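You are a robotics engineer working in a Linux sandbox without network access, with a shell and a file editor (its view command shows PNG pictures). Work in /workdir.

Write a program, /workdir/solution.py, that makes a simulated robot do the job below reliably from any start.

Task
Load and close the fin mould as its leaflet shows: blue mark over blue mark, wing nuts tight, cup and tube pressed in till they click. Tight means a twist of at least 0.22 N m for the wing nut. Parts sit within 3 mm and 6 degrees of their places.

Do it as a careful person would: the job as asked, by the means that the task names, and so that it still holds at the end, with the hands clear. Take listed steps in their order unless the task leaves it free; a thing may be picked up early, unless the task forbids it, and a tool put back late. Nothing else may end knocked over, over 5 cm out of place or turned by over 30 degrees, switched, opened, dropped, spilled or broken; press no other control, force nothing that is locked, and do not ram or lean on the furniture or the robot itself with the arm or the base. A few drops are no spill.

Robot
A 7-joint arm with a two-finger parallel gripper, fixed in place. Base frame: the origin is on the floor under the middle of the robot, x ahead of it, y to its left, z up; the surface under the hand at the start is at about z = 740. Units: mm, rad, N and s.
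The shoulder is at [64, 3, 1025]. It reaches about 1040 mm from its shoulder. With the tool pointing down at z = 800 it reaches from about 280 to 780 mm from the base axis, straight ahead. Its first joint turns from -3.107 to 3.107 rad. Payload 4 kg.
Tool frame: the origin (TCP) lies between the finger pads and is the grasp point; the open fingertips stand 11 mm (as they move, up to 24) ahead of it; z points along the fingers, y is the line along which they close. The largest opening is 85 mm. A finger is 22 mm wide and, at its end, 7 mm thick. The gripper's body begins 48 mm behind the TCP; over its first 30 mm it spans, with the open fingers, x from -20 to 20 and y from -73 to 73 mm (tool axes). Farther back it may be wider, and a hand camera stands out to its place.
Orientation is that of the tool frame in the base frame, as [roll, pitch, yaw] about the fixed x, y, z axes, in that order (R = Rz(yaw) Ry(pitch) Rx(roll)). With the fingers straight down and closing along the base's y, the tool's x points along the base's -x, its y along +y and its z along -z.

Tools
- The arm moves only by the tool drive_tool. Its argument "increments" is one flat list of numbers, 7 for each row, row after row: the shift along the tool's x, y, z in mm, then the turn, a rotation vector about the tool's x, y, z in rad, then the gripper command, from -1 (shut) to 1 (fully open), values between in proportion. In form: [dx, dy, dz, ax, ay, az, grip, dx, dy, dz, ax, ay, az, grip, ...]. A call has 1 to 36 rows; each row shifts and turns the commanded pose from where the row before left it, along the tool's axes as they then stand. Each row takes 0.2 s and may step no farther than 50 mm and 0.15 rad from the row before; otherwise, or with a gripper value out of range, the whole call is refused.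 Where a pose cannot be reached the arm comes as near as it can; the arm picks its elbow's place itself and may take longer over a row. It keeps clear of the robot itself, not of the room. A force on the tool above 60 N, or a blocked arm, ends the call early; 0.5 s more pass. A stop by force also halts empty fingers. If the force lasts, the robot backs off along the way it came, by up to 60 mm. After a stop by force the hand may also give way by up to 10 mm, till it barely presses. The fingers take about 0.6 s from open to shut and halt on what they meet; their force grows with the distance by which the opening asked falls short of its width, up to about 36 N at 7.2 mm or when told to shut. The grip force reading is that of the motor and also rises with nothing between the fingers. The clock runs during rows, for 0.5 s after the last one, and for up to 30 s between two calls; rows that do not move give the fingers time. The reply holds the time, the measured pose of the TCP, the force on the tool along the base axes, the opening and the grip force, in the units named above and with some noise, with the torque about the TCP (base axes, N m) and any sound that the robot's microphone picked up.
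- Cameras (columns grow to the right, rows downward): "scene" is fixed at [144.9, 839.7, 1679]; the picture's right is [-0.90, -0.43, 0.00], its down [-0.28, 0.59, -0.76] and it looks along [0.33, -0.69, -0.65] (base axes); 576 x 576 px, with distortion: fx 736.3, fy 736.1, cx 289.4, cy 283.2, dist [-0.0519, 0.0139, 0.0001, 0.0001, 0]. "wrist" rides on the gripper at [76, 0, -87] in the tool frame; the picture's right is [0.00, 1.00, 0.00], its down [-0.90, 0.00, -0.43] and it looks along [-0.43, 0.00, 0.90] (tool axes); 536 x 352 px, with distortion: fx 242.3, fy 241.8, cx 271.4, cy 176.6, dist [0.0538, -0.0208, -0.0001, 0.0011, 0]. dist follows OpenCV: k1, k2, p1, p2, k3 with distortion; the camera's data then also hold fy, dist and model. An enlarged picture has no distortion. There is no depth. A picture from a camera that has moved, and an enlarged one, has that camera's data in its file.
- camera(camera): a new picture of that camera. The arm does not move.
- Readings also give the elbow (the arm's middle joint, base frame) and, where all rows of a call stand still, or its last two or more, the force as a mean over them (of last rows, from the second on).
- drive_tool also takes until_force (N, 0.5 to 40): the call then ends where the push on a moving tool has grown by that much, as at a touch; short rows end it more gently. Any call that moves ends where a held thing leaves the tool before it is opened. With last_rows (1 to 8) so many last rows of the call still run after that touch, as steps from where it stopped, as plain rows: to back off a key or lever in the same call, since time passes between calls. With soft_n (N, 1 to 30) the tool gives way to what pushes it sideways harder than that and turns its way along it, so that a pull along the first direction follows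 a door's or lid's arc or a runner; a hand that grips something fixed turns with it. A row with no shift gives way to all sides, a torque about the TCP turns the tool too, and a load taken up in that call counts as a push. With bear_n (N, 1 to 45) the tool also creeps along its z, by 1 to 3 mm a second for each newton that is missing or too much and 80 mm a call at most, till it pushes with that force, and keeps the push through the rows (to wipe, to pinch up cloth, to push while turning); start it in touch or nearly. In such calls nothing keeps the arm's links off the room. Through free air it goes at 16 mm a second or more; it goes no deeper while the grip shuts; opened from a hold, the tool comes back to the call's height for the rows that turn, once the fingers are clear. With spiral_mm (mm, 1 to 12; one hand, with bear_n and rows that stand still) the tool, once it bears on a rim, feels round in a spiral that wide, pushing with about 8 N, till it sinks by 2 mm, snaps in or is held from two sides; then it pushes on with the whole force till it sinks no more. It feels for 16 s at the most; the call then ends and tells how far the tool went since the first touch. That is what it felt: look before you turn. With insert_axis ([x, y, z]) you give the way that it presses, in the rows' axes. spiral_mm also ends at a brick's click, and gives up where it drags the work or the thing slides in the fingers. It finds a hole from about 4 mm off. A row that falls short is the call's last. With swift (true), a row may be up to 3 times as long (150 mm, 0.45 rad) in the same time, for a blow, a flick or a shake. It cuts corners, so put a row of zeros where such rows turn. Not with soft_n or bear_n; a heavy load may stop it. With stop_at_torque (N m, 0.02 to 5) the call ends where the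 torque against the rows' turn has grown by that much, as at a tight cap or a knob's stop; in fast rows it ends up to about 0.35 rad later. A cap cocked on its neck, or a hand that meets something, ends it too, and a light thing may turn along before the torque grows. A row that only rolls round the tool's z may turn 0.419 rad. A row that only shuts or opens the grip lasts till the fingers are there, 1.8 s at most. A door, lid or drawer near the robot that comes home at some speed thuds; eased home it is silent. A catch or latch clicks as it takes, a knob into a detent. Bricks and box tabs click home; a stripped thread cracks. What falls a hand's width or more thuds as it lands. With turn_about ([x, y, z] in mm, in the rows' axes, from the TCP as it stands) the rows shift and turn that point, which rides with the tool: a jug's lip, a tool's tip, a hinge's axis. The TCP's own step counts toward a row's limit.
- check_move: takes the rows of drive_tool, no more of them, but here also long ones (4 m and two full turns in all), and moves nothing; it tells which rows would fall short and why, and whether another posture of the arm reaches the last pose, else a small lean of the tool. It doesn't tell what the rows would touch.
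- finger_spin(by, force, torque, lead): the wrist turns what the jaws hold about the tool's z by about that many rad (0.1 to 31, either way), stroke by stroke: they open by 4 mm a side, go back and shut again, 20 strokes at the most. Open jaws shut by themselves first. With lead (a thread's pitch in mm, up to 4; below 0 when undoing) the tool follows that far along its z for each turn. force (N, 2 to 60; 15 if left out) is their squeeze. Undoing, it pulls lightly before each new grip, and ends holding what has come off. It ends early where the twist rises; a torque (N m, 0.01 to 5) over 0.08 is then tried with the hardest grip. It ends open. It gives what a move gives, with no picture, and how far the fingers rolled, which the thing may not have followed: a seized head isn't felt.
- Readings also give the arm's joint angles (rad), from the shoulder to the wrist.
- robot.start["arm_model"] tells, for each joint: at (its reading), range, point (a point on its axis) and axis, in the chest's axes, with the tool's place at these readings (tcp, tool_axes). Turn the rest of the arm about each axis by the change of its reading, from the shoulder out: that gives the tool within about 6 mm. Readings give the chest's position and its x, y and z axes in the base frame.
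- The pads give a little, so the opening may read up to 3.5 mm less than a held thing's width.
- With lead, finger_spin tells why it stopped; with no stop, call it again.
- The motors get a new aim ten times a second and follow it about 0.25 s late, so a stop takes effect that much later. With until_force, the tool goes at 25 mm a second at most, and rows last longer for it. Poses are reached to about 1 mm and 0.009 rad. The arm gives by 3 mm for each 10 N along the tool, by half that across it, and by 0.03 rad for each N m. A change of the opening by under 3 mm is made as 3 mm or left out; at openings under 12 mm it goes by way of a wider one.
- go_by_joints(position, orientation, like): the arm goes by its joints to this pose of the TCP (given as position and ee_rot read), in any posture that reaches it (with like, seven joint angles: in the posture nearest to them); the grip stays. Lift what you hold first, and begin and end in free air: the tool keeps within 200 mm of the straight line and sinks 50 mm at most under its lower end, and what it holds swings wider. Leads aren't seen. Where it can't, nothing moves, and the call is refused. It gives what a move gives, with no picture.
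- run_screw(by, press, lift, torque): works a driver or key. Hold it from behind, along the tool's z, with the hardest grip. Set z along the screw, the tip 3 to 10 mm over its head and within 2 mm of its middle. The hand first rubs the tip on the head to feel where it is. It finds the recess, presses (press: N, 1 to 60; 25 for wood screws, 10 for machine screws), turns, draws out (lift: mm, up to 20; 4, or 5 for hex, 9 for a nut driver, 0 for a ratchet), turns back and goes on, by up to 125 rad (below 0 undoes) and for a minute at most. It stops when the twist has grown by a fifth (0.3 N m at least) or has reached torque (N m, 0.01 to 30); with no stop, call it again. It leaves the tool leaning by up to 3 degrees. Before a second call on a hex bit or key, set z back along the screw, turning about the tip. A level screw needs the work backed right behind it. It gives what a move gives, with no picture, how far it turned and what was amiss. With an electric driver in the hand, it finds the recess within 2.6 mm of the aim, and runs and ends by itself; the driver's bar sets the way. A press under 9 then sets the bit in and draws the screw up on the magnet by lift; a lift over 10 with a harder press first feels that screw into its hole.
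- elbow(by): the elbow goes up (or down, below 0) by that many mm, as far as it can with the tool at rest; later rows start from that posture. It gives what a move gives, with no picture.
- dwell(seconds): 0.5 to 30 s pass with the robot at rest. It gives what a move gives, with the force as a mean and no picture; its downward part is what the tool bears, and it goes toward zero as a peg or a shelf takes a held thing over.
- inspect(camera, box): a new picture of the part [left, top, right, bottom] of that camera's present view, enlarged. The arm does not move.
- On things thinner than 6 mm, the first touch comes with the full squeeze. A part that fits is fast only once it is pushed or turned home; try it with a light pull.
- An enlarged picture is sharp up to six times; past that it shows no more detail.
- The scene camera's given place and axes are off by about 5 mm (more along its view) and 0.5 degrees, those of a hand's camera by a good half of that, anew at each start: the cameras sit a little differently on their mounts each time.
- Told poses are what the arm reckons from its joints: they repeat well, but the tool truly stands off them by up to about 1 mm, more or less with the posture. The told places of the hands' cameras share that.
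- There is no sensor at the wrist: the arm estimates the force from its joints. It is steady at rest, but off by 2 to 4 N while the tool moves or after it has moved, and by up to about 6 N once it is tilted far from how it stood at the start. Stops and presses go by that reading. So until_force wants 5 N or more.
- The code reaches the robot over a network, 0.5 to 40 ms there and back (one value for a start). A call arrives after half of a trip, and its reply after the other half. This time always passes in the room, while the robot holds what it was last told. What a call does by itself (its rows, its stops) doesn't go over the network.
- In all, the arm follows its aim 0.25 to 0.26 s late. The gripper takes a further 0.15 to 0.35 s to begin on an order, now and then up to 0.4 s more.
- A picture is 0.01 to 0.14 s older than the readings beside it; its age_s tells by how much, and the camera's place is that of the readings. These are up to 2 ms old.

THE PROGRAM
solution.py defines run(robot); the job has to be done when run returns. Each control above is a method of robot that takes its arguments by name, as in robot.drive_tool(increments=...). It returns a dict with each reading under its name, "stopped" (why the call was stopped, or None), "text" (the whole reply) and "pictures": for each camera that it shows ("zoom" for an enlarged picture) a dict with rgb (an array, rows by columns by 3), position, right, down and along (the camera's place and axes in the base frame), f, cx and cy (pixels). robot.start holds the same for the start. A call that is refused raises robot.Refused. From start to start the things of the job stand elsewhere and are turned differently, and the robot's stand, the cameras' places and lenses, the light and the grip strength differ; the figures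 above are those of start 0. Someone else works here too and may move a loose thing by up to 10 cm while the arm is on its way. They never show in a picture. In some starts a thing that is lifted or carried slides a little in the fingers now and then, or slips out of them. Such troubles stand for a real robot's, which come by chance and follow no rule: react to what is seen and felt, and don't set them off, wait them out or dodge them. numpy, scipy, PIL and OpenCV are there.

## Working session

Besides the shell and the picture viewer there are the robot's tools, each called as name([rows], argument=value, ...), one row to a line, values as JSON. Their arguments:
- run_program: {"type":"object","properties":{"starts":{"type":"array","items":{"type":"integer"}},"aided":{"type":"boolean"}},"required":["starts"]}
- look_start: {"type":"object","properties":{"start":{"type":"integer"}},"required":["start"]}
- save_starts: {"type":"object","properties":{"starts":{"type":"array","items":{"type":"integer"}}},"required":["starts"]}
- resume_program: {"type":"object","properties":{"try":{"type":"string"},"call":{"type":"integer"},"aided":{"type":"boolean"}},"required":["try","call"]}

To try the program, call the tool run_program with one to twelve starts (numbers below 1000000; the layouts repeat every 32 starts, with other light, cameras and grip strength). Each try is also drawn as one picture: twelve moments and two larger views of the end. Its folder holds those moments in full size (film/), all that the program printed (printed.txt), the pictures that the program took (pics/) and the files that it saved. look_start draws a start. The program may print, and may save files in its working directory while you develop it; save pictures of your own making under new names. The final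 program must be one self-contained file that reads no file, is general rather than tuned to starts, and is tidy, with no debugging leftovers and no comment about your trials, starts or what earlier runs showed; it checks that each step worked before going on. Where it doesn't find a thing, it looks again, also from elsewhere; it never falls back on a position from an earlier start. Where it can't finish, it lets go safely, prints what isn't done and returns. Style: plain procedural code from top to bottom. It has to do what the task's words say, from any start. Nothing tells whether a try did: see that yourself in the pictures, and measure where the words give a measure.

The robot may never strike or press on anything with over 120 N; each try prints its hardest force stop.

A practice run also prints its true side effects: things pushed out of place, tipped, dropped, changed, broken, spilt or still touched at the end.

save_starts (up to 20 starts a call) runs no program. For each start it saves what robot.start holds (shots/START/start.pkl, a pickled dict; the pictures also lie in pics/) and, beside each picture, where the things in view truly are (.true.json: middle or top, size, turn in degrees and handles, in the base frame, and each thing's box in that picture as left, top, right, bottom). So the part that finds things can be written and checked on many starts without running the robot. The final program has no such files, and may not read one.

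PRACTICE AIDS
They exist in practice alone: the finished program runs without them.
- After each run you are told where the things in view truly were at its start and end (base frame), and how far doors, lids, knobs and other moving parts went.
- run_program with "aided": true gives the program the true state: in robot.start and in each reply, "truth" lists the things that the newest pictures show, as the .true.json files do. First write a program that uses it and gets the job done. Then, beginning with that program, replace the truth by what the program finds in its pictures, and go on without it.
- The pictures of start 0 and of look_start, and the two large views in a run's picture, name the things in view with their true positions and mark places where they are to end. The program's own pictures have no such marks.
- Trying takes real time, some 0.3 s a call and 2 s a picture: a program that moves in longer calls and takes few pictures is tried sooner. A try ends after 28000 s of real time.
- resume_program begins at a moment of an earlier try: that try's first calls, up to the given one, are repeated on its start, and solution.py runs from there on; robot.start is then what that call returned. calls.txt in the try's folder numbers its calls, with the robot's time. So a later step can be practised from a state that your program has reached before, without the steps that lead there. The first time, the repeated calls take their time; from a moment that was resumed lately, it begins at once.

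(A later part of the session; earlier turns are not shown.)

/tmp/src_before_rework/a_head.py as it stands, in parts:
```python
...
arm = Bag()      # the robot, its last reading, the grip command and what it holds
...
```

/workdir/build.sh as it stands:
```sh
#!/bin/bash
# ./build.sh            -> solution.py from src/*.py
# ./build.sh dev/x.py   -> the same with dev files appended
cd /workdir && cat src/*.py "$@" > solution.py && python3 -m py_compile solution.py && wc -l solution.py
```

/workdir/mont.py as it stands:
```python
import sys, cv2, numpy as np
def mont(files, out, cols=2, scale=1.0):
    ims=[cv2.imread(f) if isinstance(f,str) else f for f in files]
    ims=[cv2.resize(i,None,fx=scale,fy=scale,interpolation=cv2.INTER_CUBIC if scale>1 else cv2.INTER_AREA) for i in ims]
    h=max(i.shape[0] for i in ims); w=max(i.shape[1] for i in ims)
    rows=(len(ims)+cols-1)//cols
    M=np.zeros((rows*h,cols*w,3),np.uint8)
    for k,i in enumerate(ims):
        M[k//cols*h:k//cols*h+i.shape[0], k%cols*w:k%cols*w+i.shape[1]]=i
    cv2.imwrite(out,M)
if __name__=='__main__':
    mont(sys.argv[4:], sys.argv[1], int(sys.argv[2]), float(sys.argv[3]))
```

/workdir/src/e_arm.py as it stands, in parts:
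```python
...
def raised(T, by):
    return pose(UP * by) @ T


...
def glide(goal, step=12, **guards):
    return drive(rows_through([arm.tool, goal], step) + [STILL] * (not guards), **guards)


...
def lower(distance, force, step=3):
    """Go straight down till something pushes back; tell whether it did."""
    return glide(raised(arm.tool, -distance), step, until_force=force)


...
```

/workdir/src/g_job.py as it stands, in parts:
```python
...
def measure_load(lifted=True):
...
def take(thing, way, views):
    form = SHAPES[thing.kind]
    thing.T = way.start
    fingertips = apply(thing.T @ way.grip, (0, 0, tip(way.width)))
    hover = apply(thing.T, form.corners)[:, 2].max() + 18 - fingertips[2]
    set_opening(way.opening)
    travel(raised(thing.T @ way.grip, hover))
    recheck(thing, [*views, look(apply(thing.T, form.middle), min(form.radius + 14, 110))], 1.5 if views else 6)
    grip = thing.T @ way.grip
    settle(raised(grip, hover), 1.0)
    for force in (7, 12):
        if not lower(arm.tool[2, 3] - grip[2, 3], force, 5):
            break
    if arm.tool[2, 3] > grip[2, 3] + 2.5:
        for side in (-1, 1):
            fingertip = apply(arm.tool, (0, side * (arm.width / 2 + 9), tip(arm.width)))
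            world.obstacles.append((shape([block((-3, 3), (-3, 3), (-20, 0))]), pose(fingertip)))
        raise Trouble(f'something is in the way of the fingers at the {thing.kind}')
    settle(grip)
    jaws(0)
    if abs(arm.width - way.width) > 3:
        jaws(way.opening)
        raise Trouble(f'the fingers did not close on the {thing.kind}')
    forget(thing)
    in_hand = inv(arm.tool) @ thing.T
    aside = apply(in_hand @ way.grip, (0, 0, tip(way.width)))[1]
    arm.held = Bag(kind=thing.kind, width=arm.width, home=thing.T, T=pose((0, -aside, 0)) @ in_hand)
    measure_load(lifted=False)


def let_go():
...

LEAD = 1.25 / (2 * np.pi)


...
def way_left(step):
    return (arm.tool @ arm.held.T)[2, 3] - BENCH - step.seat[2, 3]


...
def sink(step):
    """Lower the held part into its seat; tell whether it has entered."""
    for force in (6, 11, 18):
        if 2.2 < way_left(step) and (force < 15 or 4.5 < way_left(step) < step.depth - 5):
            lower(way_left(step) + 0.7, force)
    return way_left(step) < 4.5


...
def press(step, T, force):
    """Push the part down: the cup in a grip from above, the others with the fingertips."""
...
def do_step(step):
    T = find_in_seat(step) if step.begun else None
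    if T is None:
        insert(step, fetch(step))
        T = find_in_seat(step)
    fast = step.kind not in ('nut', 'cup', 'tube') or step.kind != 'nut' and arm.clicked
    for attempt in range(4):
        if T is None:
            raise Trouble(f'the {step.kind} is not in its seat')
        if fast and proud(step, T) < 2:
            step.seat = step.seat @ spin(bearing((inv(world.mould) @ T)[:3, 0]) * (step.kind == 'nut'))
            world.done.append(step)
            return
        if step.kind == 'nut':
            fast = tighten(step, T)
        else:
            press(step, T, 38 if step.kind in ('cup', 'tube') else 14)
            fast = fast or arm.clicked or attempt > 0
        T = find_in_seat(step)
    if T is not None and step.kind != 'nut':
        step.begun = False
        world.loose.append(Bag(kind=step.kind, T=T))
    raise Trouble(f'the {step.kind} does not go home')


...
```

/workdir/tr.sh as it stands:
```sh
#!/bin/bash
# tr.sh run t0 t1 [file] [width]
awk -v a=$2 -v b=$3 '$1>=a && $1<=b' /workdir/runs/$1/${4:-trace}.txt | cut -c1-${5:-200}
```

```bash
cd /workdir && ./tr.sh 017_start0 0 1000 trace 175 | grep -v "lower(\|aim(" | head -150
```

```text
   9.2 unwind() -> None 
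  42.6   calibrate(..) -> None [-0.13 -1.83  4.05] [-0.22 -0.06  0.41] 0.9934
  42.6 survey() -> None top[605.7,222.4,740.0 h5 t0.0] core[513.4,-337.8,740.0 h116 t0.0] cup[615.0,-184.8,756.0 h75 t89.8] tube[704.1,-298.8,750.0 h-20 t0.0] block[704.1,-278
  42.6 plan_move(dowel[531.0,-172.9,740.0 h-38 t0.0],..,False,3.20) -> way(c0.13 w10 o24 pick[531.0,-172.9,781.6 h-98 t0.0] place[474.1,94.5,799.6 h-69 t0.0]) 
  53.0   recheck(dowel[531.0,-172.9,740.0 h-98 t0.0],..,6) -> None q0.62 n65 #1
  60.1   measure_load() -> None [ 0.42  0.09 41.3 ] z[-0.  0. -1.] x[ 1.  0. -0.] w9.9 q0.53 n41 #2
  60.1 take(dowel[531.0,-172.9,740.0 h-38 t0.0],way(c0.13 w10 o24 pick[531.0,-172.9,781.6 h-98 t0.0] place[474.1,94.5,799.6 h-69 t0.0]),..) -> None [531.4,-171.4,781.3 h-98 t0
  64.8   measure_load() -> None [ 0.49  0.09 41.29] z[-0.  0. -1.] x[ 1.  0. -0.] w9.9 q0.57 n41 #3
  64.8   fit_mould(..) -> True [556.7,44.2,740.0 h-10 t0.0] q0.77 n292 #4
  70.7 sink(dowel) -> True left 0.1
  76.8   fit_mould(..,..) -> True [557.0,44.3,740.0 h-9 t0.0] q0.76 n344 #5
  76.8 find_in_seat(dowel) -> [474.0,94.0,758.8 h-9 t0.5] dz 0.8 proud 0.8 q0.71 n44 #6
  76.8 >> The dowel is in place.
  76.8 plan_move(dowel[747.0,21.4,740.0 h-62 t0.0],..,False,3.20) -> way(c0.13 w10 o24 pick[747.0,21.4,781.6 h-17 t0.0] place[651.7,65.0,799.6 h36 t0.0]) 
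  81.1   recheck(dowel[747.0,21.4,740.0 h-17 t0.0],..,6) -> None q0.69 n65 #7
  89.3   measure_load() -> None [-0.29  0.01 41.4 ] z[ 0.    0.01 -1.  ] x[1. 0. 0.] w9.9 q0.59 n40 #8
  89.3 take(dowel[747.0,21.4,740.0 h-62 t0.0],way(c0.13 w10 o24 pick[747.0,21.4,781.6 h-17 t0.0] place[651.7,65.0,799.6 h36 t0.0]),..) -> None [746.2,21.9,781.4 h-17 t0.4] F[-
  92.8   measure_load() -> None [-0.22 -0.03 42.9 ] z[ 0.    0.01 -1.  ] x[1. 0. 0.] w9.6 q0.67 n40 #9
  92.8   fit_mould(..) -> True [556.7,44.2,740.0 h-9 t0.0] q0.80 n279 #10
  98.8 sink(dowel) -> True left 0.2
 104.5   fit_mould(..,..) -> True [556.9,44.2,740.0 h-10 t0.0] q0.73 n242 #11
 104.5 find_in_seat(dowel) -> [652.0,64.8,758.2 h-9 t0.2] dz 0.2 proud 0.2 q0.63 n44 #12
 104.5 >> The dowel is in place.
 104.5 plan_move(bush[731.3,-108.0,739.6 h-21 t0.0],..,False,3.20) -> way(c1.41 w14 o28 pick[731.3,-108.0,773.7 h54 t0.0] place[512.6,63.8,799.6 h65 t0.0]) 
 107.3   recheck(bush[731.3,-108.0,739.6 h54 t0.0],..,6) -> None q0.79 n85 #13
 116.8   measure_load() -> None [-0.76  0.04 33.99] z[ 0.  0. -1.] x[ 1.   -0.01  0.  ] w13.6 q0.79 n59 #14
 116.8 take(bush[731.3,-108.0,739.6 h-21 t0.0],way(c1.41 w14 o28 pick[731.3,-108.0,773.7 h54 t0.0] place[512.6,63.8,799.6 h65 t0.0]),..) -> None [731.5,-107.7,773.6 h54 t0.1] 
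 121.3   measure_load() -> None [-0.77  0.07 33.98] z[ 0.  0. -1.] x[ 1.   -0.01  0.  ] w13.6 q0.72 n59 #15
 121.3   fit_mould(..) -> True [557.2,44.3,740.0 h-9 t0.0] q0.75 n224 #16
 125.2 sink(bush) -> True left -0.3
 130.9   fit_mould(..,..) -> True [556.9,44.3,740.0 h-9 t0.0] q0.81 n431 #17
 130.9 find_in_seat(bush) -> [512.8,64.1,765.7 h-9 t0.5] dz 0.2 proud 0.3 q0.66 n61 #18
 130.9 >> The bush is in place.
 130.9 plan_move(bush[785.0,-184.0,739.6 h-7 t0.0],..,False,3.20) -> way(c2.54 w14 o28 pick[787.0,-183.2,776.1 h23 t15.0] place[509.0,36.2,802.0 h-69 t15.0]) 
 134.3   recheck(bush[785.0,-184.0,739.6 h23 t0.0],..,6) -> None q0.77 n83 #19
 138.9   measure_load() -> None [-11.41   0.11  34.41] z[ 0.26  0.   -0.97] x[0.97 0.   0.26] w13.3 q0.61 n59 #20
 138.9 take(bush[785.0,-184.0,739.6 h-7 t0.0],way(c2.54 w14 o28 pick[787.0,-183.2,776.1 h23 t15.0] place[509.0,36.2,802.0 h-69 t15.0]),..) -> None [786.1,-182.7,775.8 h23 t15.
 144.5   measure_load() -> None [-11.83   0.19  35.07] z[ 0.26  0.   -0.97] x[0.97 0.   0.26] w13.3 q0.63 n57 #21
 144.5   fit_mould(..) -> True [556.9,44.6,740.0 h-10 t0.0] q0.78 n203 #22
 150.3 sink(bush) -> True left -0.3
 156.7   fit_mould(..,..) -> True [557.0,44.1,740.0 h-10 t0.0] q0.78 n307 #23
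 156.7 find_in_seat(bush) -> [508.4,38.0,765.9 h-9 t0.3] dz 0.4 proud 0.4 q0.78 n62 #24
 156.7 >> The bush is in place.
 156.7 plan_move(core[513.4,-337.8,740.0 h116 t0.0],..,False,3.20) -> way(c0.77 w56 o70 pick[501.1,-312.6,769.5 h116 t0.0] place[538.1,46.3,795.0 h-10 t0.0]) 
 161.2   recheck(core[513.4,-337.8,740.0 h116 t0.0],..,6) -> None q0.87 n123 #25
 170.2   measure_load() -> None [-27.74   0.67  29.76] z[-0.  0. -1.] x[ 1. -0. -0.] w55.7 q0.82 n93 #26
 170.2 take(core[513.4,-337.8,740.0 h116 t0.0],way(c0.77 w56 o70 pick[501.1,-312.6,769.5 h116 t0.0] place[538.1,46.3,795.0 h-10 t0.0]),..) -> None [501.8,-313.1,769.7 h115 t0.
 175.7   measure_load() -> None [-27.76   0.61  29.82] z[-0.  0. -1.] x[ 1. -0. -0.] w55.7 q0.80 n92 #27
 175.7   fit_mould(..) -> True [556.3,44.3,740.0 h-9 t0.0] q0.70 n151 #28
 182.0 sink(core) -> True left -0.2
 188.1   fit_mould(..,..) -> True [557.3,44.1,740.0 h-10 t0.0] q0.81 n593 #29
 188.1 find_in_seat(core) -> [510.1,50.8,765.5 h-10 t0.1] dz 0.0 proud 0.1 q0.84 n98 #30
 188.1 >> The core is in place.
 188.1 plan_move(top[605.7,222.4,740.0 h5 t0.0],..,False,3.20) -> way(c0.19 w18 o32 pick[607.7,222.6,788.5 h5 t0.0] place[559.3,43.8,822.5 h-10 t0.0]) 
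 190.8   recheck(top[605.7,222.4,740.0 h5 t0.0],..,6) -> None q0.85 n240 #31
 201.8   measure_load() -> None [-2.46  0.01 48.11] z[-0.01 -0.   -1.  ] x[ 1.    0.   -0.01] w18.0 q0.85 n192 #32
 201.8 take(top[605.7,222.4,740.0 h5 t0.0],way(c0.19 w18 o32 pick[607.7,222.6,788.5 h5 t0.0] place[559.3,43.8,822.5 h-10 t0.0]),..) -> None [608.3,222.7,788.0 h6 t0.4] F[-1.2,
 204.7 fit_mould(..) -> True [556.7,43.4,740.0 h-9 t0.0] q0.79 n207 #33
 206.8   measure_load() -> None [-2.51  0.02 48.14] z[-0. -0. -1.] x[ 1.  0. -0.] w18.0 q0.80 n192 #34
 213.6 sink(top) -> True left -0.0
 219.7   fit_mould(..,..) -> True [556.6,44.4,740.0 h-9 t0.0] q0.68 n268 #35
 219.7 find_in_seat(top) -> [556.7,43.5,774.5 h-10 t0.4] dz 0.5 proud 0.9 q0.75 n438 #36
 219.7 >> The top is in place.
 219.7 plan_move(nut[626.4,-280.9,740.0 h11 t0.0],..,True,3.20) -> way(c1.44 w15 o29 pick[626.4,-280.9,769.1 h11 t0.0] place[462.6,52.0,821.1 h126 t0.0]) 
 223.7   recheck(nut[626.4,-280.9,740.0 h11 t0.0],..,6) -> None q0.62 n150 #37
 229.0   measure_load() -> None [ 0.14  0.16 28.99] z[-0. -0. -1.] x[ 1.   -0.01 -0.  ] w15.1 q0.63 n105 #38
 229.0 take(nut[626.4,-280.9,740.0 h11 t0.0],way(c1.44 w15 o29 pick[626.4,-280.9,769.1 h11 t0.0] place[462.6,52.0,821.1 h126 t0.0]),..) -> None [625.9,-280.7,769.0 h12 t0.3] F
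 234.5   measure_load() -> None [ 0.48  0.18 28.96] z[-0.05 -0.   -1.  ] x[ 1.   -0.01 -0.05] w15.1 q0.53 n99 #39
 234.5   fit_mould(..) -> True [557.4,43.7,740.0 h-9 t0.0] q0.68 n265 #40
 236.2   measure_load() -> None [ 0.46  0.41 29.71] z[-0.04 -0.   -1.  ] x[ 1.   -0.   -0.04] w15.1 q0.51 n103 #41
 236.2   fit_mould(..) -> True [557.1,43.8,740.0 h-9 t0.0] q0.69 n276 #42
 253.0 start_thread(nut) -> True [462.2,51.7,826.3 h-128 t2.6] F[0.1, 0.4, 1.5] Tz-0.01 w15.1 q[ 1.2  1.  -1.4]
 260.4   fit_mould(..,..) -> True [556.0,43.2,740.0 h-9 t0.0] q0.69 n236 #43
 260.4 find_in_seat(nut) -> [462.0,51.3,799.3 h53 t0.3] dz 7.3 proud 7.4 q0.69 n150 #44
 332.0   !! stopped in row 12: the torque grew by the amount asked; the commanded pose is now the measured one [461.8,51.2,825.9 h-36 t0.2] F[-1.2, 1.9, 1.3] Tz0.16 w15.1 q[-0
 339.9   twist_felt() -> -0.02 [461.8,51.3,825.9 h-52 t0.2] F[-1.3, 0.4, 0.6] Tz-0.02 w15.1 q[ 0.   0.6 -1. ]
 412.5   !! stopped in row 10: the torque grew by the amount asked; the commanded pose is now the measured one [462.3,50.5,823.1 h80 t0.2] F[-0.5, 1.3, 0.9] Tz-0.22 w15.7 q[-1
 417.0   twist_felt() -> 0.70 [462.4,50.8,823.1 h73 t0.1] F[-1.3, 0.0, 1.8] Tz0.7 w15.7 q[-0.9  0.9  0.4]
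 422.4   !! out of reach, approached as far as the arm can: row 1 [462.2,50.6,853.2 h72 t0.3] F[0.1, 0.6, -0.3] Tz-0.05 w56.0 q[-0.1  0.7  1. ]
 422.4 tighten(nut,[462.0,51.3,799.3 h53 t0.3]) -> True [462.2,50.6,853.2 h72 t0.3] F[0.1, 0.6, -0.3] Tz-0.05 w56.0 q[-0.1  0.7  1. ]
 425.1   fit_mould(..,..) -> True [556.1,42.7,740.0 h-9 t0.0] q0.79 n236 #45
 425.1 find_in_seat(nut) -> [462.1,51.0,793.2 h101 t0.8] dz 1.2 proud 1.4 q0.65 n156 #46
 425.1 >> The nut is in place.
 425.1 plan_move(nut[790.7,-377.5,740.0 h65 t0.0],..,True,3.20) -> way(c3.77 w42 o56 pick[785.3,-374.9,769.3 h-25 t22.5] place[529.9,-263.0,769.3 h30 t22.5]) VIA
 430.4   recheck(nut[790.7,-377.5,740.0 h65 t0.0],..,6) -> None q0.70 n156 #47
 438.7   measure_load() -> None [-5.61  0.19 29.16] z[ 0.38 -0.01 -0.92] x[-0.01 -1.    0.01] w41.5 q0.65 n147 #48
 438.7 take(nut[790.7,-377.5,740.0 h65 t0.0],way(c3.77 w42 o56 pick[785.3,-374.9,769.3 h-25 t22.5] place[529.9,-263.0,769.3 h30 t22.5]),..) -> None [785.5,-374.8,769.1 h-23 t2
 444.2   measure_load() -> None [-5.75  1.04 29.1 ] z[ 0.38 -0.01 -0.92] x[ 0.   -1.    0.01] w41.2 q0.48 n147 #49
 449.7 put_down([535.0,-260.0,740.0 h120 t0.0]) -> None 
 449.7 plan_move(nut[535.2,-259.9,740.4 h120 t0.3],..,True,4.20) -> way(c1.53 w15 o29 pick[535.3,-260.0,769.5 h-60 t0.3] place[647.6,19.9,821.1 h111 t0.0]) 
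 453.6   recheck(nut[535.2,-259.9,740.4 h120 t0.3],..,6) -> None q0.67 n155 #50
 463.7   measure_load() -> None [ 0.24  0.1  28.9 ] z[ 0.  0. -1.] x[-1. -0. -0.] w15.1 q0.58 n109 #51
 463.7 take(nut[535.2,-259.9,740.4 h120 t0.3],way(c1.53 w15 o29 pick[535.3,-260.0,769.5 h-60 t0.3] place[647.6,19.9,821.1 h111 t0.0]),..) -> None [535.6,-261.6,769.3 h-60 t0.1
 470.2   measure_load() -> None [ 0.23  0.02 28.89] z[ 0.  0. -1.] x[-1.   -0.01 -0.  ] w15.1 q0.50 n111 #52
 470.2   fit_mould(..) -> True [555.6,43.0,740.0 h-9 t0.0] q0.69 n166 #53
 487.0 start_thread(nut) -> True [648.0,21.9,827.6 h-124 t0.3] F[0.8, -1.4, 1.5] Tz0.02 w15.1 q[ 0.7  1.1 -1.8]
 493.8   fit_mould(..,..) -> True [555.4,42.6,740.0 h-9 t0.0] q0.74 n366 #54
 493.8 find_in_seat(nut) -> [647.2,20.8,799.4 h57 t0.8] dz 7.4 proud 7.8 q0.71 n151 #55
 620.2   !! stopped in row 10: the torque grew by the amount asked; the commanded pose is now the measured one [646.8,19.4,822.5 h59 t0.3] F[-0.2, -0.2, -0.1] Tz-0.4 w15.9 q[-
 624.8   twist_felt() -> 0.68 [647.2,19.8,822.5 h51 t0.4] F[0.2, -1.5, -1.2] Tz0.68 w15.9 q[-0.7  1.1  0.5]
 629.9   !! out of reach, approached as far as the arm can: row 1 [646.8,19.6,852.9 h50 t0.4] F[-0.6, -1.1, 0.8] Tz-0.13 w56.3 q[-0.1  1.1  0.8]
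 629.9 tighten(nut,[647.2,20.8,799.4 h57 t0.8]) -> True [646.8,19.6,852.9 h50 t0.4] F[-0.6, -1.1, 0.8] Tz-0.13 w56.3 q[-0.1  1.1  0.8]
 632.6   fit_mould(..,..) -> True [555.6,42.8,740.0 h-10 t0.0] q0.76 n260 #56
 632.6 find_in_seat(nut) -> [647.3,20.2,793.0 h81 t0.5] dz 1.0 proud 1.2 q0.63 n157 #57
 632.6 >> The nut is in place.
 637.5 recheck(cup[615.0,-184.8,756.0 h75 t89.8],..,6,3) -> None q0.86 n107 #58
 637.5 plan_move(cup[615.4,-184.8,755.4 h77 t89.9],..,False,3.20) -> way(c2.99 w31.6 o45.6 pick[640.8,-190.2,767.1 h-13 t1.6] place[511.1,-199.4,767.6 h17 t5.9]) VIA
 648.8   recheck(cup[615.4,-184.8,755.4 h-101 t89.9],..,1.50) -> None q0.85 n124 #59
 654.0   measure_load() -> None [-26.42   0.1   11.7 ] z[ 1.  0. -0.] x[0. 0. 1.] w31.6 q0.81 n90 #60
 654.0 take(cup[615.4,-184.8,755.4 h77 t89.9],way(c2.99 w31.6 o45.6 pick[640.8,-190.2,767.1 h-13 t1.6] place[511.1,-199.4,767.6 h17 t5.9]),..) -> None [641.2,-189.3,767.1 h-13
 657.7   measure_load() -> None [-26.42   0.1   11.71] z[ 1. -0. -0.] x[0. 0. 1.] w31.6 q0.85 n90 #61
 662.9 put_down([485.9,-206.0,755.9 h107 t89.9]) -> None 
 666.0 recheck(cup[486.5,-206.3,755.9 h105 t89.8],..,6,3) -> None q0.84 n138 #62
 666.0 plan_move(cup[485.9,-203.8,755.8 h107 t90.0],..,False,4.20) -> way(c3.38 w31.6 o45.6 pick[522.1,-192.9,767.6 h-161 t45.1] place[494.3,48.1,821.8 h155 t45.0]) 
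 672.4   recheck(cup[485.9,-203.8,755.8 h-71 t90.0],..,1.50) -> None q0.70 n140 #63
 677.1   measure_load() -> None [18.11  0.11 34.93] z[-0.71  0.   -0.7 ] x[ 0.7  -0.   -0.71] w31.9 q0.80 n106 #64
 677.1 take(cup[485.9,-203.8,755.8 h107 t90.0],way(c3.38 w31.6 o45.6 pick[522.1,-192.9,767.6 h-161 t45.1] place[494.3,48.1,821.8 h155 t45.0]),..) -> None [522.3,-192.7,768.2 h
 688.6   measure_load() -> None [18.21  0.16 34.82] z[-0.71  0.   -0.7 ] x[ 0.7  -0.   -0.71] w31.9 q0.80 n106 #65
 688.6   fit_mould(..) -> True [556.8,42.8,740.0 h-9 t0.0] q0.60 n287 #66
 691.4   measure_load() -> None [18.3   0.2  34.73] z[-0.71  0.   -0.7 ] x[ 0.7  -0.   -0.71] w31.9 q0.81 n106 #67
 691.4   fit_mould(..) -> True [556.6,43.1,740.0 h-9 t0.0] q0.64 n272 #68
 697.9 sink(cup) -> False left 8.3
 699.0   measure_load() -> None [18.36  0.19 34.66] z[-0.72  0.   -0.7 ] x[ 0.7  -0.   -0.72] w31.9 q0.83 n106 #69
 699.0   fit_mould(..) -> True [556.0,43.7,740.0 h-9 t0.0] q0.58 n272 #70
 704.8 sink(cup) -> True left 2.1
 714.8   unwind() -> None 
 718.1   fit_mould(..,..) -> True [555.4,42.5,740.0 h-10 t0.0] q0.76 n265 #71
 718.1 find_in_seat(cup) -> [504.8,42.6,786.1 h-9 t0.5] dz 2.1 proud 2.3 q0.86 n123 #72
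 728.1     !! heard: snap [505.8,43.8,830.9 h29 t0.6] F[-7.1, -1.0, 26.8] Tz-0.13 w30.4 q[0.2 0.7 0.6] CLICK
 732.1 press(cup,[504.8,42.6,786.1 h-9 t0.5],38) -> None [504.0,41.1,852.9 h31 t0.3] F[0.0, -2.4, -1.2] Tz-0.21 w46.4 q[0.2 0.8 0.6] CLICK
 734.9   fit_mould(..,..) -> True [555.5,42.5,740.0 h-9 t0.0] q0.76 n290 #73
 734.9 find_in_seat(cup) -> [504.7,42.7,784.8 h-10 t0.4] dz 0.8 proud 0.9 q0.86 n123 #74
 734.9 >> The cup is in place.
 734.9 plan_move(tube[704.1,-298.8,750.0 h-20 t0.0],..,False,3.20) -> way(c0.17 w13 o27 pick[702.5,-299.1,802.5 h10 t7.5] place[607.3,46.2,836.5 h21 t7.5]) 
 742.2   recheck(tube[704.1,-298.8,750.0 h10 t0.0],..,6) -> None q0.77 n69 #75
 752.1   measure_load() -> None [-4.47  0.04 51.47] z[ 0.13 -0.   -0.99] x[0.99 0.   0.13] w12.8 q0.47 n39 #76
 752.1 take(tube[704.1,-298.8,750.0 h-20 t0.0],way(c0.17 w13 o27 pick[702.5,-299.1,802.5 h10 t7.5] place[607.3,46.2,836.5 h21 t7.5]),..) -> None [701.7,-299.5,801.6 h10 t7.6] 
 754.0 !! stopped in row 6: the held thing left the tool; the commanded pose is now the measured one [686.3,-243.0,820.6 h11 t7.2] F[-1.0, -1.5, -0.2] Tz-0.05 w0.0 q[0.2 1.1 0
 754.0 >> At the tube: the tube slipped out of the fingers
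 761.0 unwind() -> None 
 781.0   fit_mould(..) -> True [554.9,42.8,740.0 h-9 t0.0] q0.00 n0 #77
 781.0 survey() -> None block[703.4,-282.8,740.0 h-90 t0.0] tube[703.3,-281.6,750.0 h20 t0.0] leaflet [860.5,-77.7,740.0 h-5 t0.0]
 781.0 plan_move(tube[703.3,-281.6,750.0 h20 t0.0],..,False,3.20) -> way(c0.27 w13 o27 pick[703.2,-279.9,802.5 h-85 t7.5] place[606.7,47.3,836.5 h-9 t7.5]) 
 794.5   recheck(tube[703.3,-281.6,750.0 h-85 t0.0],..,6) -> None q0.77 n69 #78
 802.7   measure_load() -> None [-6.7   0.08 52.18] z[ 0.14  0.   -0.99] x[ 0.99 -0.    0.14] w12.8 q0.52 n39 #79
 802.7 take(tube[703.3,-281.6,750.0 h20 t0.0],way(c0.27 w13 o27 pick[703.2,-279.9,802.5 h-85 t7.5] place[606.7,47.3,836.5 h-9 t7.5]),..) -> None [702.5,-280.1,802.6 h-85 t7.8]
 807.8   measure_load() -> None [-6.68  0.25 52.18] z[ 0.13  0.   -0.99] x[ 0.99 -0.    0.13] w12.8 q0.46 n38 #80
 807.8   fit_mould(..) -> True [555.2,42.9,740.0 h-9 t0.0] q0.77 n283 #81
 814.6 sink(tube) -> False left 6.6
 816.0   measure_load() -> None [-6.62  0.3  52.18] z[ 0.13  0.   -0.99] x[ 0.99 -0.    0.13] w12.8 q0.44 n38 #82
```

```bash
cd /workdir && ./tr.sh 017_start0 802 1000 trace 175 | grep -v "aim(" | head -90; ./tr.sh 017_start0 742 756 detail 200
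```

```text
 802.7   measure_load() -> None [-6.7   0.08 52.18] z[ 0.14  0.   -0.99] x[ 0.99 -0.    0.14] w12.8 q0.52 n39 #79
 802.7 take(tube[703.3,-281.6,750.0 h20 t0.0],way(c0.27 w13 o27 pick[703.2,-279.9,802.5 h-85 t7.5] place[606.7,47.3,836.5 h-9 t7.5]),..) -> None [702.5,-280.1,802.6 h-85 t7.8]
 807.8   measure_load() -> None [-6.68  0.25 52.18] z[ 0.13  0.   -0.99] x[ 0.99 -0.    0.13] w12.8 q0.46 n38 #80
 807.8   fit_mould(..) -> True [555.2,42.9,740.0 h-9 t0.0] q0.77 n283 #81
 813.2   lower(11.30,6) -> True [608.7,47.2,843.3 h-10 t7.4] F[-0.8, 1.8, 0.2] Tz-0.17 w12.8 q[ 0.3  0.8 -0.1]
 814.6   lower(7.40,11) -> True [608.6,47.1,843.2 h-10 t7.4] F[-0.6, 2.1, 1.3] Tz-0.19 w12.8 q[ 0.3  0.8 -0.1]
 814.6 sink(tube) -> False left 6.6
 816.0   measure_load() -> None [-6.62  0.3  52.18] z[ 0.13  0.   -0.99] x[ 0.99 -0.    0.13] w12.8 q0.44 n38 #82
 816.0   fit_mould(..) -> True [555.2,43.0,740.0 h-9 t0.0] q0.79 n293 #83
 819.4   lower(11.80,6) -> True [608.6,47.7,843.4 h-10 t7.4] F[-1.0, -0.8, 0.5] Tz-0.13 w12.8 q[ 0.3  0.8 -0.1]
 820.8   lower(7.50,11) -> True [608.7,47.6,843.4 h-10 t7.4] F[-0.2, 0.1, 0.6] Tz-0.12 w12.8 q[ 0.3  0.8 -0.1]
 820.8 sink(tube) -> False left 6.8
 822.1   measure_load() -> None [-6.59  0.16 52.18] z[ 0.13  0.   -0.99] x[ 0.99 -0.    0.13] w12.8 q0.49 n38 #84
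 822.1   fit_mould(..) -> True [555.5,42.7,740.0 h-9 t0.0] q0.77 n270 #85
 827.5   lower(11.80,6) -> True [607.1,48.5,844.1 h-10 t7.4] F[0.8, 0.6, 0.2] Tz-0.06 w12.8 q[ 0.3  0.8 -0.1]
 828.8   lower(8.20,11) -> True [607.5,48.4,844.1 h-10 t7.4] F[-1.0, 1.3, 0.0] Tz-0.04 w12.8 q[ 0.3  0.8 -0.1]
 828.8 sink(tube) -> False left 7.5
 830.1   measure_load() -> None [-6.6   0.28 52.18] z[ 0.13 -0.   -0.99] x[ 0.99 -0.    0.13] w12.8 q0.47 n39 #86
 830.1   fit_mould(..) -> True [555.4,42.7,740.0 h-9 t0.0] q0.80 n292 #87
 835.6   lower(11.90,6) -> True [610.6,48.2,844.1 h-10 t7.4] F[-0.3, -2.0, -1.1] Tz0.06 w12.8 q[ 0.3  0.8 -0.1]
 837.0   lower(8.20,11) -> True [610.3,48.2,844.1 h-10 t7.7] F[-0.4, -2.0, -1.5] Tz0.08 w12.8 q[ 0.3  0.8 -0.1]
 837.0 sink(tube) -> False left 7.5
 838.4   measure_load() -> None [-6.64  0.17 52.18] z[ 0.13 -0.   -0.99] x[ 0.99 -0.    0.13] w12.8 q0.47 n38 #88
 838.4   fit_mould(..) -> True [555.0,42.8,740.0 h-9 t0.0] q0.80 n316 #89
 843.9   lower(12.00,6) -> True [608.1,45.7,843.8 h-9 t7.3] F[-1.3, 0.7, -0.6] Tz-0.14 w12.8 q[ 0.3  0.8 -0.1]
 845.2   lower(7.90,11) -> True [608.5,45.8,843.8 h-9 t7.3] F[-0.2, 0.7, -0.1] Tz-0.12 w12.5 q[ 0.3  0.8 -0.1]
 845.2 sink(tube) -> False left 7.2
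 846.5   measure_load() -> None [-6.64  0.33 52.18] z[ 0.13 -0.   -0.99] x[ 0.99 -0.    0.13] w12.5 q0.42 n36 #90
 846.5   fit_mould(..) -> True [555.4,42.6,740.0 h-9 t0.0] q0.76 n260 #91
 852.0   lower(11.40,6) -> True [609.2,48.1,843.9 h-9 t7.5] F[0.1, 0.7, 0.6] Tz-0.08 w12.5 q[ 0.3  0.8 -0.1]
 853.4   lower(8.00,11) -> True [609.1,48.0,843.8 h-9 t7.5] F[0.5, 1.1, -0.3] Tz-0.12 w12.5 q[ 0.3  0.8 -0.1]
 853.4 sink(tube) -> False left 7.2
 854.7   measure_load() -> None [-6.68  0.22 52.17] z[ 0.13 -0.   -0.99] x[ 0.99 -0.    0.13] w12.5 q0.47 n36 #92
 854.7   fit_mould(..) -> True [555.1,43.0,740.0 h-9 t0.0] q0.80 n316 #93
 860.2   lower(12.90,6) -> True [605.2,48.1,843.9 h-9 t7.5] F[0.8, 0.7, 0.9] Tz-0.12 w12.5 q[ 0.3  0.8 -0.1]
 861.6   lower(8.00,11) -> True [605.4,48.1,843.9 h-9 t7.5] F[1.4, -0.8, 0.4] Tz-0.11 w12.5 q[ 0.3  0.8 -0.1]
 861.6 sink(tube) -> False left 7.3
 862.9   measure_load() -> None [-6.75  0.37 52.16] z[ 0.14 -0.   -0.99] x[ 0.99 -0.    0.14] w12.5 q0.48 n37 #94
 862.9   fit_mould(..) -> True [555.6,42.5,740.0 h-9 t0.0] q0.75 n257 #95
 868.3   lower(11.50,6) -> True [611.8,47.0,844.2 h-9 t7.9] F[0.5, 1.0, -1.0] Tz-0.11 w12.5 q[ 0.3  0.8 -0.1]
 869.6   lower(8.30,11) -> True [612.1,47.0,844.2 h-9 t8.2] F[-0.5, 0.2, -0.1] Tz-0.02 w12.5 q[ 0.3  0.8 -0.1]
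 869.6 sink(tube) -> False left 7.6
 871.0 >> At the tube: the tube does not go in
 875.6   measure_load() -> None [-8.57  0.28 51.91] z[ 0.13 -0.   -0.99] x[ 0.99 -0.    0.13] w12.5 q0.54 n36 #96
 878.2   lower(12,6) -> True [703.9,-283.4,807.5 h-85 t7.4] F[0.1, 0.7, 0.6] Tz-0.14 w12.5 q[ 0.6  1.3 -0.9]
 880.7 put_down([702.9,-281.4,750.0 h-85 t0.0]) -> None 
 892.4 unwind() -> None 
 909.8   fit_mould(..) -> True [555.4,42.9,740.0 h-9 t0.0] q0.00 n0 #97
 909.8 survey() -> None block[703.4,-282.2,740.0 h-91 t0.0] tube[700.3,-279.6,754.9 h-86 t0.4] leaflet [861.8,-103.9,740.0 h-7 t0.0]
 918.2   fit_mould(..,..) -> True [555.6,42.6,740.0 h-9 t0.0] q0.74 n268 #98
 918.2 find_in_seat(tube) -> None q0.15 n72 #99
 925.6 recheck(tube[700.3,-279.6,754.9 h-86 t0.4],..,6,3) -> None q0.73 n69 #100
 925.6 plan_move(tube[702.9,-281.6,750.4 h-87 t0.4],..,False,3.20) -> way(c0.16 w13 o27 pick[701.1,-282.0,802.9 h3 t7.7] place[607.4,46.6,836.5 h21 t7.5]) 
 931.5   recheck(tube[702.9,-281.6,750.4 h3 t0.4],..,1.50) -> None q0.75 n69 #101
 934.7   lower(39.60,7,5) -> False [701.3,-280.9,802.9 h3 t7.7] F[-0.8, 1.3, -1.4] Tz-0.1 w27.3 q[0.4 1.1 0.7]
 939.7   measure_load() -> None [-4.56 -0.4  52.69] z[ 0.13 -0.   -0.99] x[0.99 0.   0.13] w12.8 q0.45 n40 #102
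 939.7 take(tube[702.9,-281.6,750.4 h-87 t0.4],way(c0.16 w13 o27 pick[701.1,-282.0,802.9 h3 t7.7] place[607.4,46.6,836.5 h21 t7.5]),..) -> None [700.3,-281.5,803.2 h3 t7.8] F[
 944.8   measure_load() -> None [-4.42 -0.07 52.72] z[ 0.13 -0.   -0.99] x[0.99 0.   0.13] w12.8 q0.47 n40 #103
 944.8   fit_mould(..) -> True [555.3,43.2,740.0 h-10 t0.0] q0.82 n276 #104
 950.3   lower(12.16,6) -> True [606.6,46.7,843.7 h21 t7.5] F[0.2, 0.5, 1.1] Tz0.0 w12.8 q[0.3 0.8 0.6]
 951.4   lower(7.56,11) -> False [607.0,46.2,838.2 h21 t7.6] F[-0.6, 0.7, 5.2] Tz-0.09 w12.8 q[0.3 0.8 0.6]
 951.4 sink(tube) -> True left 1.4
 957.4   fit_mould(..,..) -> True [555.7,42.8,740.0 h-10 t0.0] q0.74 n249 #105
 957.4 find_in_seat(tube) -> [609.3,46.8,786.0 h-10 t0.0] dz 2.0 proud 2.0 q0.83 n69 #106
 968.1     !! heard: snap [610.9,46.5,857.8 h45 t0.6] F[-5.7, 0.0, 22.2] Tz-0.13 w0.0 q[0.3 1.  0.9] CLICK
 968.1   lower(23.32,38,2) -> False [610.9,46.5,857.8 h45 t0.6] F[-5.7, 0.0, 22.2] Tz-0.13 w0.0 q[0.3 1.  0.9] CLICK
 969.4 press(tube,[609.3,46.8,786.0 h-10 t0.0],38) -> None [608.1,47.3,871.0 h45 t0.5] F[-1.0, 0.4, -0.1] Tz-0.02 w0.0 q[0.3 1.1 0.8] CLICK
 972.4   fit_mould(..,..) -> True [555.2,42.7,740.0 h-9 t0.0] q0.74 n267 #107
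 972.4 find_in_seat(tube) -> [608.7,46.7,784.4 h-10 t0.2] dz 0.4 proud 0.5 q0.83 n69 #108
 972.4 >> The tube is in place.
 973.7 >> The mould is loaded and closed.
 742.2 take/travel [704.1,-297.1,842.1 h10 t7.8] F[-1.5, 0.0, -0.2] Tz0.0 w27.5 q[0.2 1.2 0.8] CLICK g0.0 
 743.2 take/settle/glide [703.1,-299.4,843.0 h10 t7.4] F[0.7, 0.5, 1.0] Tz-0.01 w27.5 q[0.2 1.2 0.7] CLICK g0.1 
 744.2 take/settle/glide [701.9,-298.7,841.7 h9 t7.4] F[0.1, 2.3, -0.2] Tz-0.09 w27.5 q[0.2 1.2 0.7] CLICK g0.1 
 745.1 take/settle/glide [702.1,-299.6,842.5 h10 t7.6] F[0.1, 1.1, 0.5] Tz-0.13 w27.5 q[0.2 1.2 0.8] CLICK g0.2 
 747.2 take/lower/glide [702.0,-299.2,802.2 h10 t7.6] F[-2.1, -0.4, 0.2] Tz0.07 w27.5 q[0.2 1.2 0.8] CLICK g0.1 
 748.2 take/settle/glide [701.9,-299.3,802.6 h10 t7.6] F[-2.2, -0.5, 0.4] Tz0.08 w27.5 q[0.2 1.2 0.8] CLICK g0.1 
 749.1 take/settle/glide [702.6,-298.6,803.2 h9 t7.8] F[-2.8, 1.3, -0.9] Tz0.05 w27.5 q[0.2 1.1 0.8] CLICK g0.0 
 750.0 take/settle/glide [701.8,-298.8,802.6 h10 t7.2] F[-1.5, 1.2, -2.3] Tz0.1 w27.5 q[0.2 1.2 0.8] CLICK g0.0 
 751.0 take/settle/glide [701.7,-299.5,801.6 h10 t7.6] F[0.2, 0.1, -0.9] Tz0.0 w27.5 q[0.2 1.2 0.8] CLICK g0.0 
 752.1 take/jaws [701.7,-299.5,801.6 h10 t7.6] F[0.2, 0.3, -0.9] Tz-0.01 w12.8 q[0.2 1.2 0.8] CLICK g36.0 
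 754.0 travel [686.3,-243.0,820.6 h11 t7.2] F[-1.0, -1.5, -0.2] Tz-0.05 w0.0 q[0.2 1.1 0.8] CLICK g29.3 stopped in row 6: the held thing left the tool; the commande
 755.5 clear_hand/glide [685.8,-243.2,870.3 h11 t7.3] F[-0.6, 1.4, -0.4] Tz-0.02 w0.0 q[0.2 1.2 0.7] CLICK g28.4 
```

```bash
cd /workdir/runs/017_start0 && python3 /workdir/mont.py /workdir/v/m.png 3 1 o075* o076* o078* o079* o080* o082* && ls | tail -30
```

```text
o085_mould.jpg
o086_load.jpg
o087_mould.jpg
o088_load.jpg
o089_mould.jpg
o090_load.jpg
o091_mould.jpg
o092_load.jpg
o093_mould.jpg
o094_load.jpg
o095_mould.jpg
o096_load.jpg
o097_mould.jpg
o098_mould.jpg
o099_seat.jpg
o100_recheck.jpg
o101_recheck.jpg
o102_load.jpg
o103_load.jpg
o104_mould.jpg
o105_mould.jpg
o106_seat.jpg
o107_mould.jpg
o108_seat.jpg
pics
printed.txt
scans.pkl
solution.py
surveys.pkl
trace.txt
```

View /workdir/v/m.png

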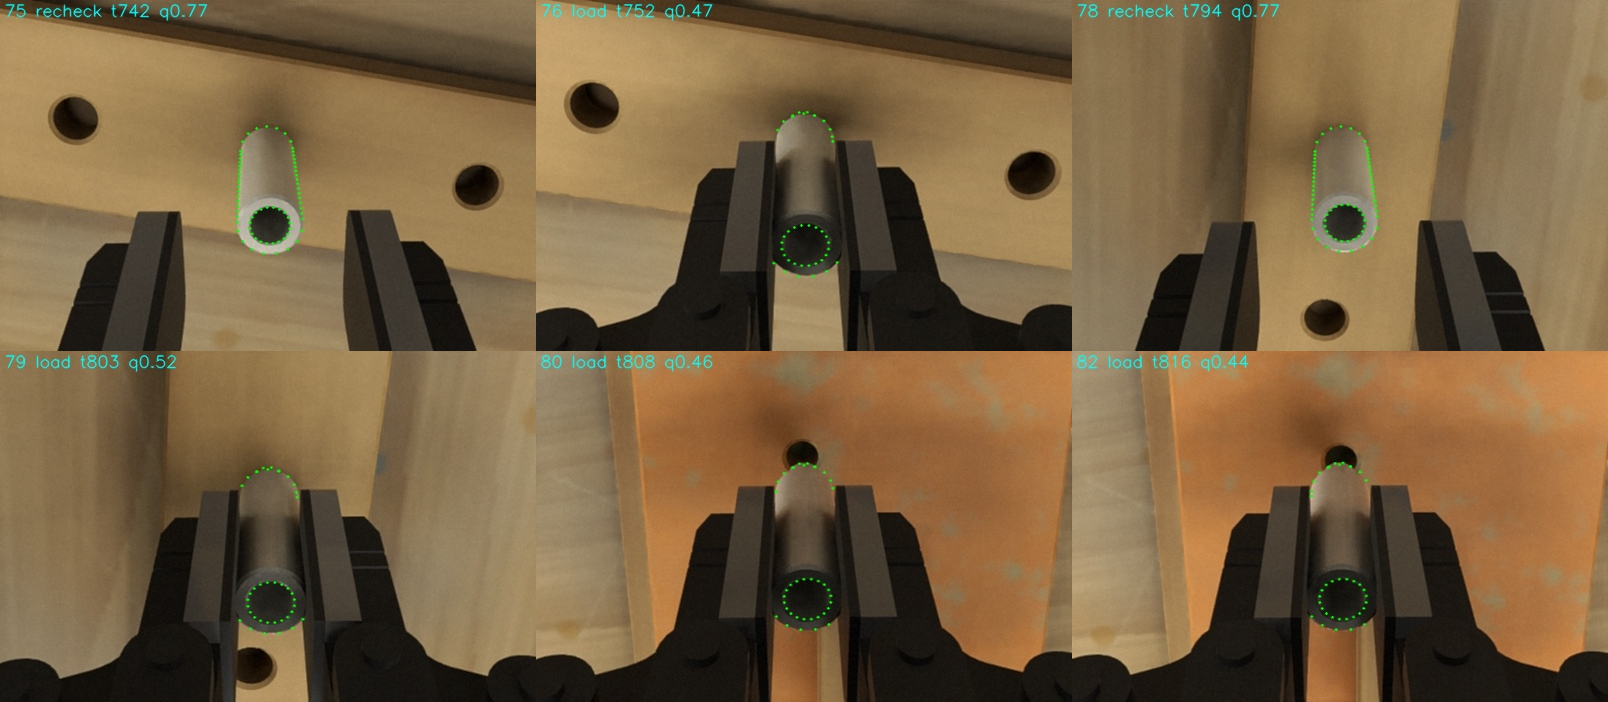

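```bash
cd /workdir/runs && for r in 01[3-7]_*; do [ -f $r/detail.txt ] && grep -v TRUTH $r/detail.txt | awk -v r=$r '/take\/jaws/{g=$1; gl=$3} /left the tool/{print r, "grasp", g, gl, "slip", $1, $2, $3, $0 ~ /row/ ? substr($0, index($0,"stopped in"), 18) : ""}'; done; grep -h "SLID" 015_*/printed.txt; grep -H ">> At" 01[3-7]_*/trace.txt | cut -c1-130
```

```text
014_start0 grasp 173.2 [501.3,-313.3,770.2 slip 176.5 travel [519.8,-117.8,800.1 stopped in row 14:
014_start1 grasp 182.3 [616.7,406.4,788.7 slip 183.9 travel [620.7,394.7,819.3 stopped in row 5: 
014_start2 grasp 55.4 [758.6,-269.1,785.7 slip 59.1 travel [689.2,-65.9,816.2 stopped in row 16:
015_start1 grasp 629.0 [585.3,-83.1,769.5 slip 631.5 travel [570.3,26.6,812.1 stopped in row 10:
015_start1 grasp 670.2 [577.7,6.6,769.1 slip 671.6 travel [576.6,12.9,801.5 stopped in row 4: 
017_start0 grasp 752.1 [701.7,-299.5,801.6 slip 754.0 travel [686.3,-243.0,820.6 stopped in row 6: 
157 core SLID by [-0.3  -2.27  0.76] tilt 0 vs 0
419 nut SLID by [0.26 0.54 2.89] tilt 1 vs 0
167 core SLID by [ 4.87 -1.47  1.16] tilt 1 vs 0
530 nut SLID by [-0.41  0.65  2.8 ] tilt 0 vs 0
581 nut SLID by [-0.25 -0.51  2.5 ] tilt 0 vs 0
820 tube SLID by [-6.07 -0.1   0.56] tilt 3 vs 1
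822 tube SLID by [ 0.79 -0.02  0.29] tilt 8 vs 0
856 tube SLID by [ 0.11  0.29 -3.8 ] tilt 2 vs 1
179 core SLID by [-0.31 -0.1   2.3 ] tilt 4 vs 0
014_start0/trace.txt: 176.5 >> At the core: the core slipped out of the fingers
014_start0/trace.txt: 776.3 >> At the cup: the arm fell short of a pose
014_start1/trace.txt: 183.9 >> At the top: the top slipped out of the fingers
014_start1/trace.txt: 457.7 >> At the nut: the nut does not go home
014_start1/trace.txt: 539.0 >> At the nut: the nut does not go home
014_start1/trace.txt: 620.9 >> At the nut: the nut does not go home
014_start1/trace.txt: 705.7 >> At the nut: the nut does not go home
014_start1/trace.txt: 787.0 >> At the nut: the nut does not go home
014_start1/trace.txt: 870.2 >> At the nut: the nut does not go home
014_start18/trace.txt: 440.7 >> At the nut: the nut is not seen in the fingers
014_start18/trace.txt: 584.8 >> At the nut: the nut does not go in
014_start2/trace.txt:  59.1 >> At the dowel: the dowel slipped out of the fingers
014_start2/trace.txt: 133.1 >> At the dowel: the dowel is not where it was
014_start2/trace.txt: 179.3 >> At the dowel: the dowel is not where it was
014_start2/trace.txt: 218.0 >> At the dowel: the dowel is not where it was
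014_start2/trace.txt: 271.1 >> At the dowel: the dowel is not where it was
014_start2/trace.txt: 311.4 >> At the dowel: the dowel is not where it was
014_start2/trace.txt: 351.7 >> At the dowel: the dowel is not where it was
014_start4/trace.txt: 694.4 >> At the tube: the tube is not in its seat
014_start4/trace.txt: 747.1 >> At the tube: no tube is to be seen
014_start4/trace.txt: 800.1 >> At the tube: no tube is to be seen
014_start4/trace.txt: 855.4 >> At the tube: no tube is to be seen
014_start4/trace.txt: 907.0 >> At the tube: no tube is to be seen
014_start4/trace.txt: 961.8 >> At the tube: no tube is to be seen
014_start6/trace.txt: 109.7 >> At the dowel: the dowel is not in its seat
014_start6/trace.txt: 340.7 >> At the nut: the nut has turned in the fingers
014_start6/trace.txt: 406.5 >> At the nut: the mould is not where it was
014_start6/trace.txt: 464.9 >> At the nut: the mould is not where it was
014_start6/trace.txt: 522.6 >> At the nut: the mould is not where it was
014_start6/trace.txt: 578.0 >> At the nut: the nut is not seen in the fingers
014_start6/trace.txt: 656.4 >> At the nut: the mould is not where it was
014_start9/trace.txt: 108.4 >> At the dowel: the dowel is not in its seat
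014_start9/trace.txt: 150.8 >> At the dowel: the dowel is not where it was
014_start9/trace.txt: 190.5 >> At the dowel: the dowel is not where it was
014_start9/trace.txt: 231.9 >> At the dowel: the dowel is not where it was
014_start9/trace.txt: 275.9 >> At the dowel: the dowel is not where it was
014_start9/trace.txt: 316.1 >> At the dowel: the dowel is not where it was
015_start0/trace.txt: 697.8 >> At the cup: the arm fell short of a pose
015_start1/trace.txt: 410.1 >> At the nut: the mould is not where it was
015_start1/trace.txt: 472.3 >> At the nut: the mould is not where it was
015_start1/trace.txt: 526.0 >> At the nut: the mould is not where it was
015_start1/trace.txt: 580.6 >> At the nut: the mould is not where it was
015_start1/trace.txt: 631.5 >> At the nut: the nut slipped out of the fingers
015_start1/trace.txt: 671.6 >> At the nut: the nut slipped out of the fingers
015_start18/trace.txt: 753.1 >> At the tube: the mould is not where it was
015_start18/trace.txt: 872.2 >> At the tube: the tube does not go in
015_start6/trace.txt: 236.2 >> At the nut: the fingers did not close on the nut
015_start6/trace.txt: 808.4 >> At the cup: the arm fell short of a pose
015_start9/trace.txt: 445.5 >> At the nut: the mould is not where it was
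017_start0/trace.txt: 754.0 >> At the tube: the tube slipped out of the fingers
017_start0/trace.txt: 871.0 >> At the tube: the tube does not go in
```

```bash
cd /workdir && python3 - <<'E'
p='src/g_job.py'; s=open(p).read()
s=s.replace("""    measure_load(lifted=False)
""","""    measure_load(lifted=False)
    glide(raised(arm.tool, hover - 12))
""")
s=s.replace("""    for force in (6, 11, 18):
        if 2.2 < way_left(step) and (force < 15 or 4.5 < way_left(step) < step.depth - 5):
            lower(way_left(step) + 0.7, force)
""","""    for force in (6, 12, 22):
        firmly = step.kind in PUSH_FITS or way_left(step) < step.depth - 5
        if way_left(step) > 2.2 and (force < 15 or firmly and way_left(step) > 4.5):
            lower(way_left(step) + 0.7 + 0.15 * (force - 6), force)
""")
s=s.replace("""LEAD = 1.25 / (2 * np.pi)
""","""LEAD = 1.25 / (2 * np.pi)    # of the studs' thread, for each rad
PUSH_FITS = ('cup', 'tube')
""")
s=s.replace("press(step, T, 38 if step.kind in ('cup', 'tube') else 14)","press(step, T, 38 if step.kind in PUSH_FITS else 14)")
s=s.replace("    fast = step.kind not in ('nut', 'cup', 'tube') or step.kind != 'nut' and arm.clicked\n","    fast = arm.clicked if step.kind in PUSH_FITS else step.kind != 'nut'\n")
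open(p,'w').write(s)
E
./build.sh dev/trace.py dev/collect.py
```

```text
1561 solution.py
```

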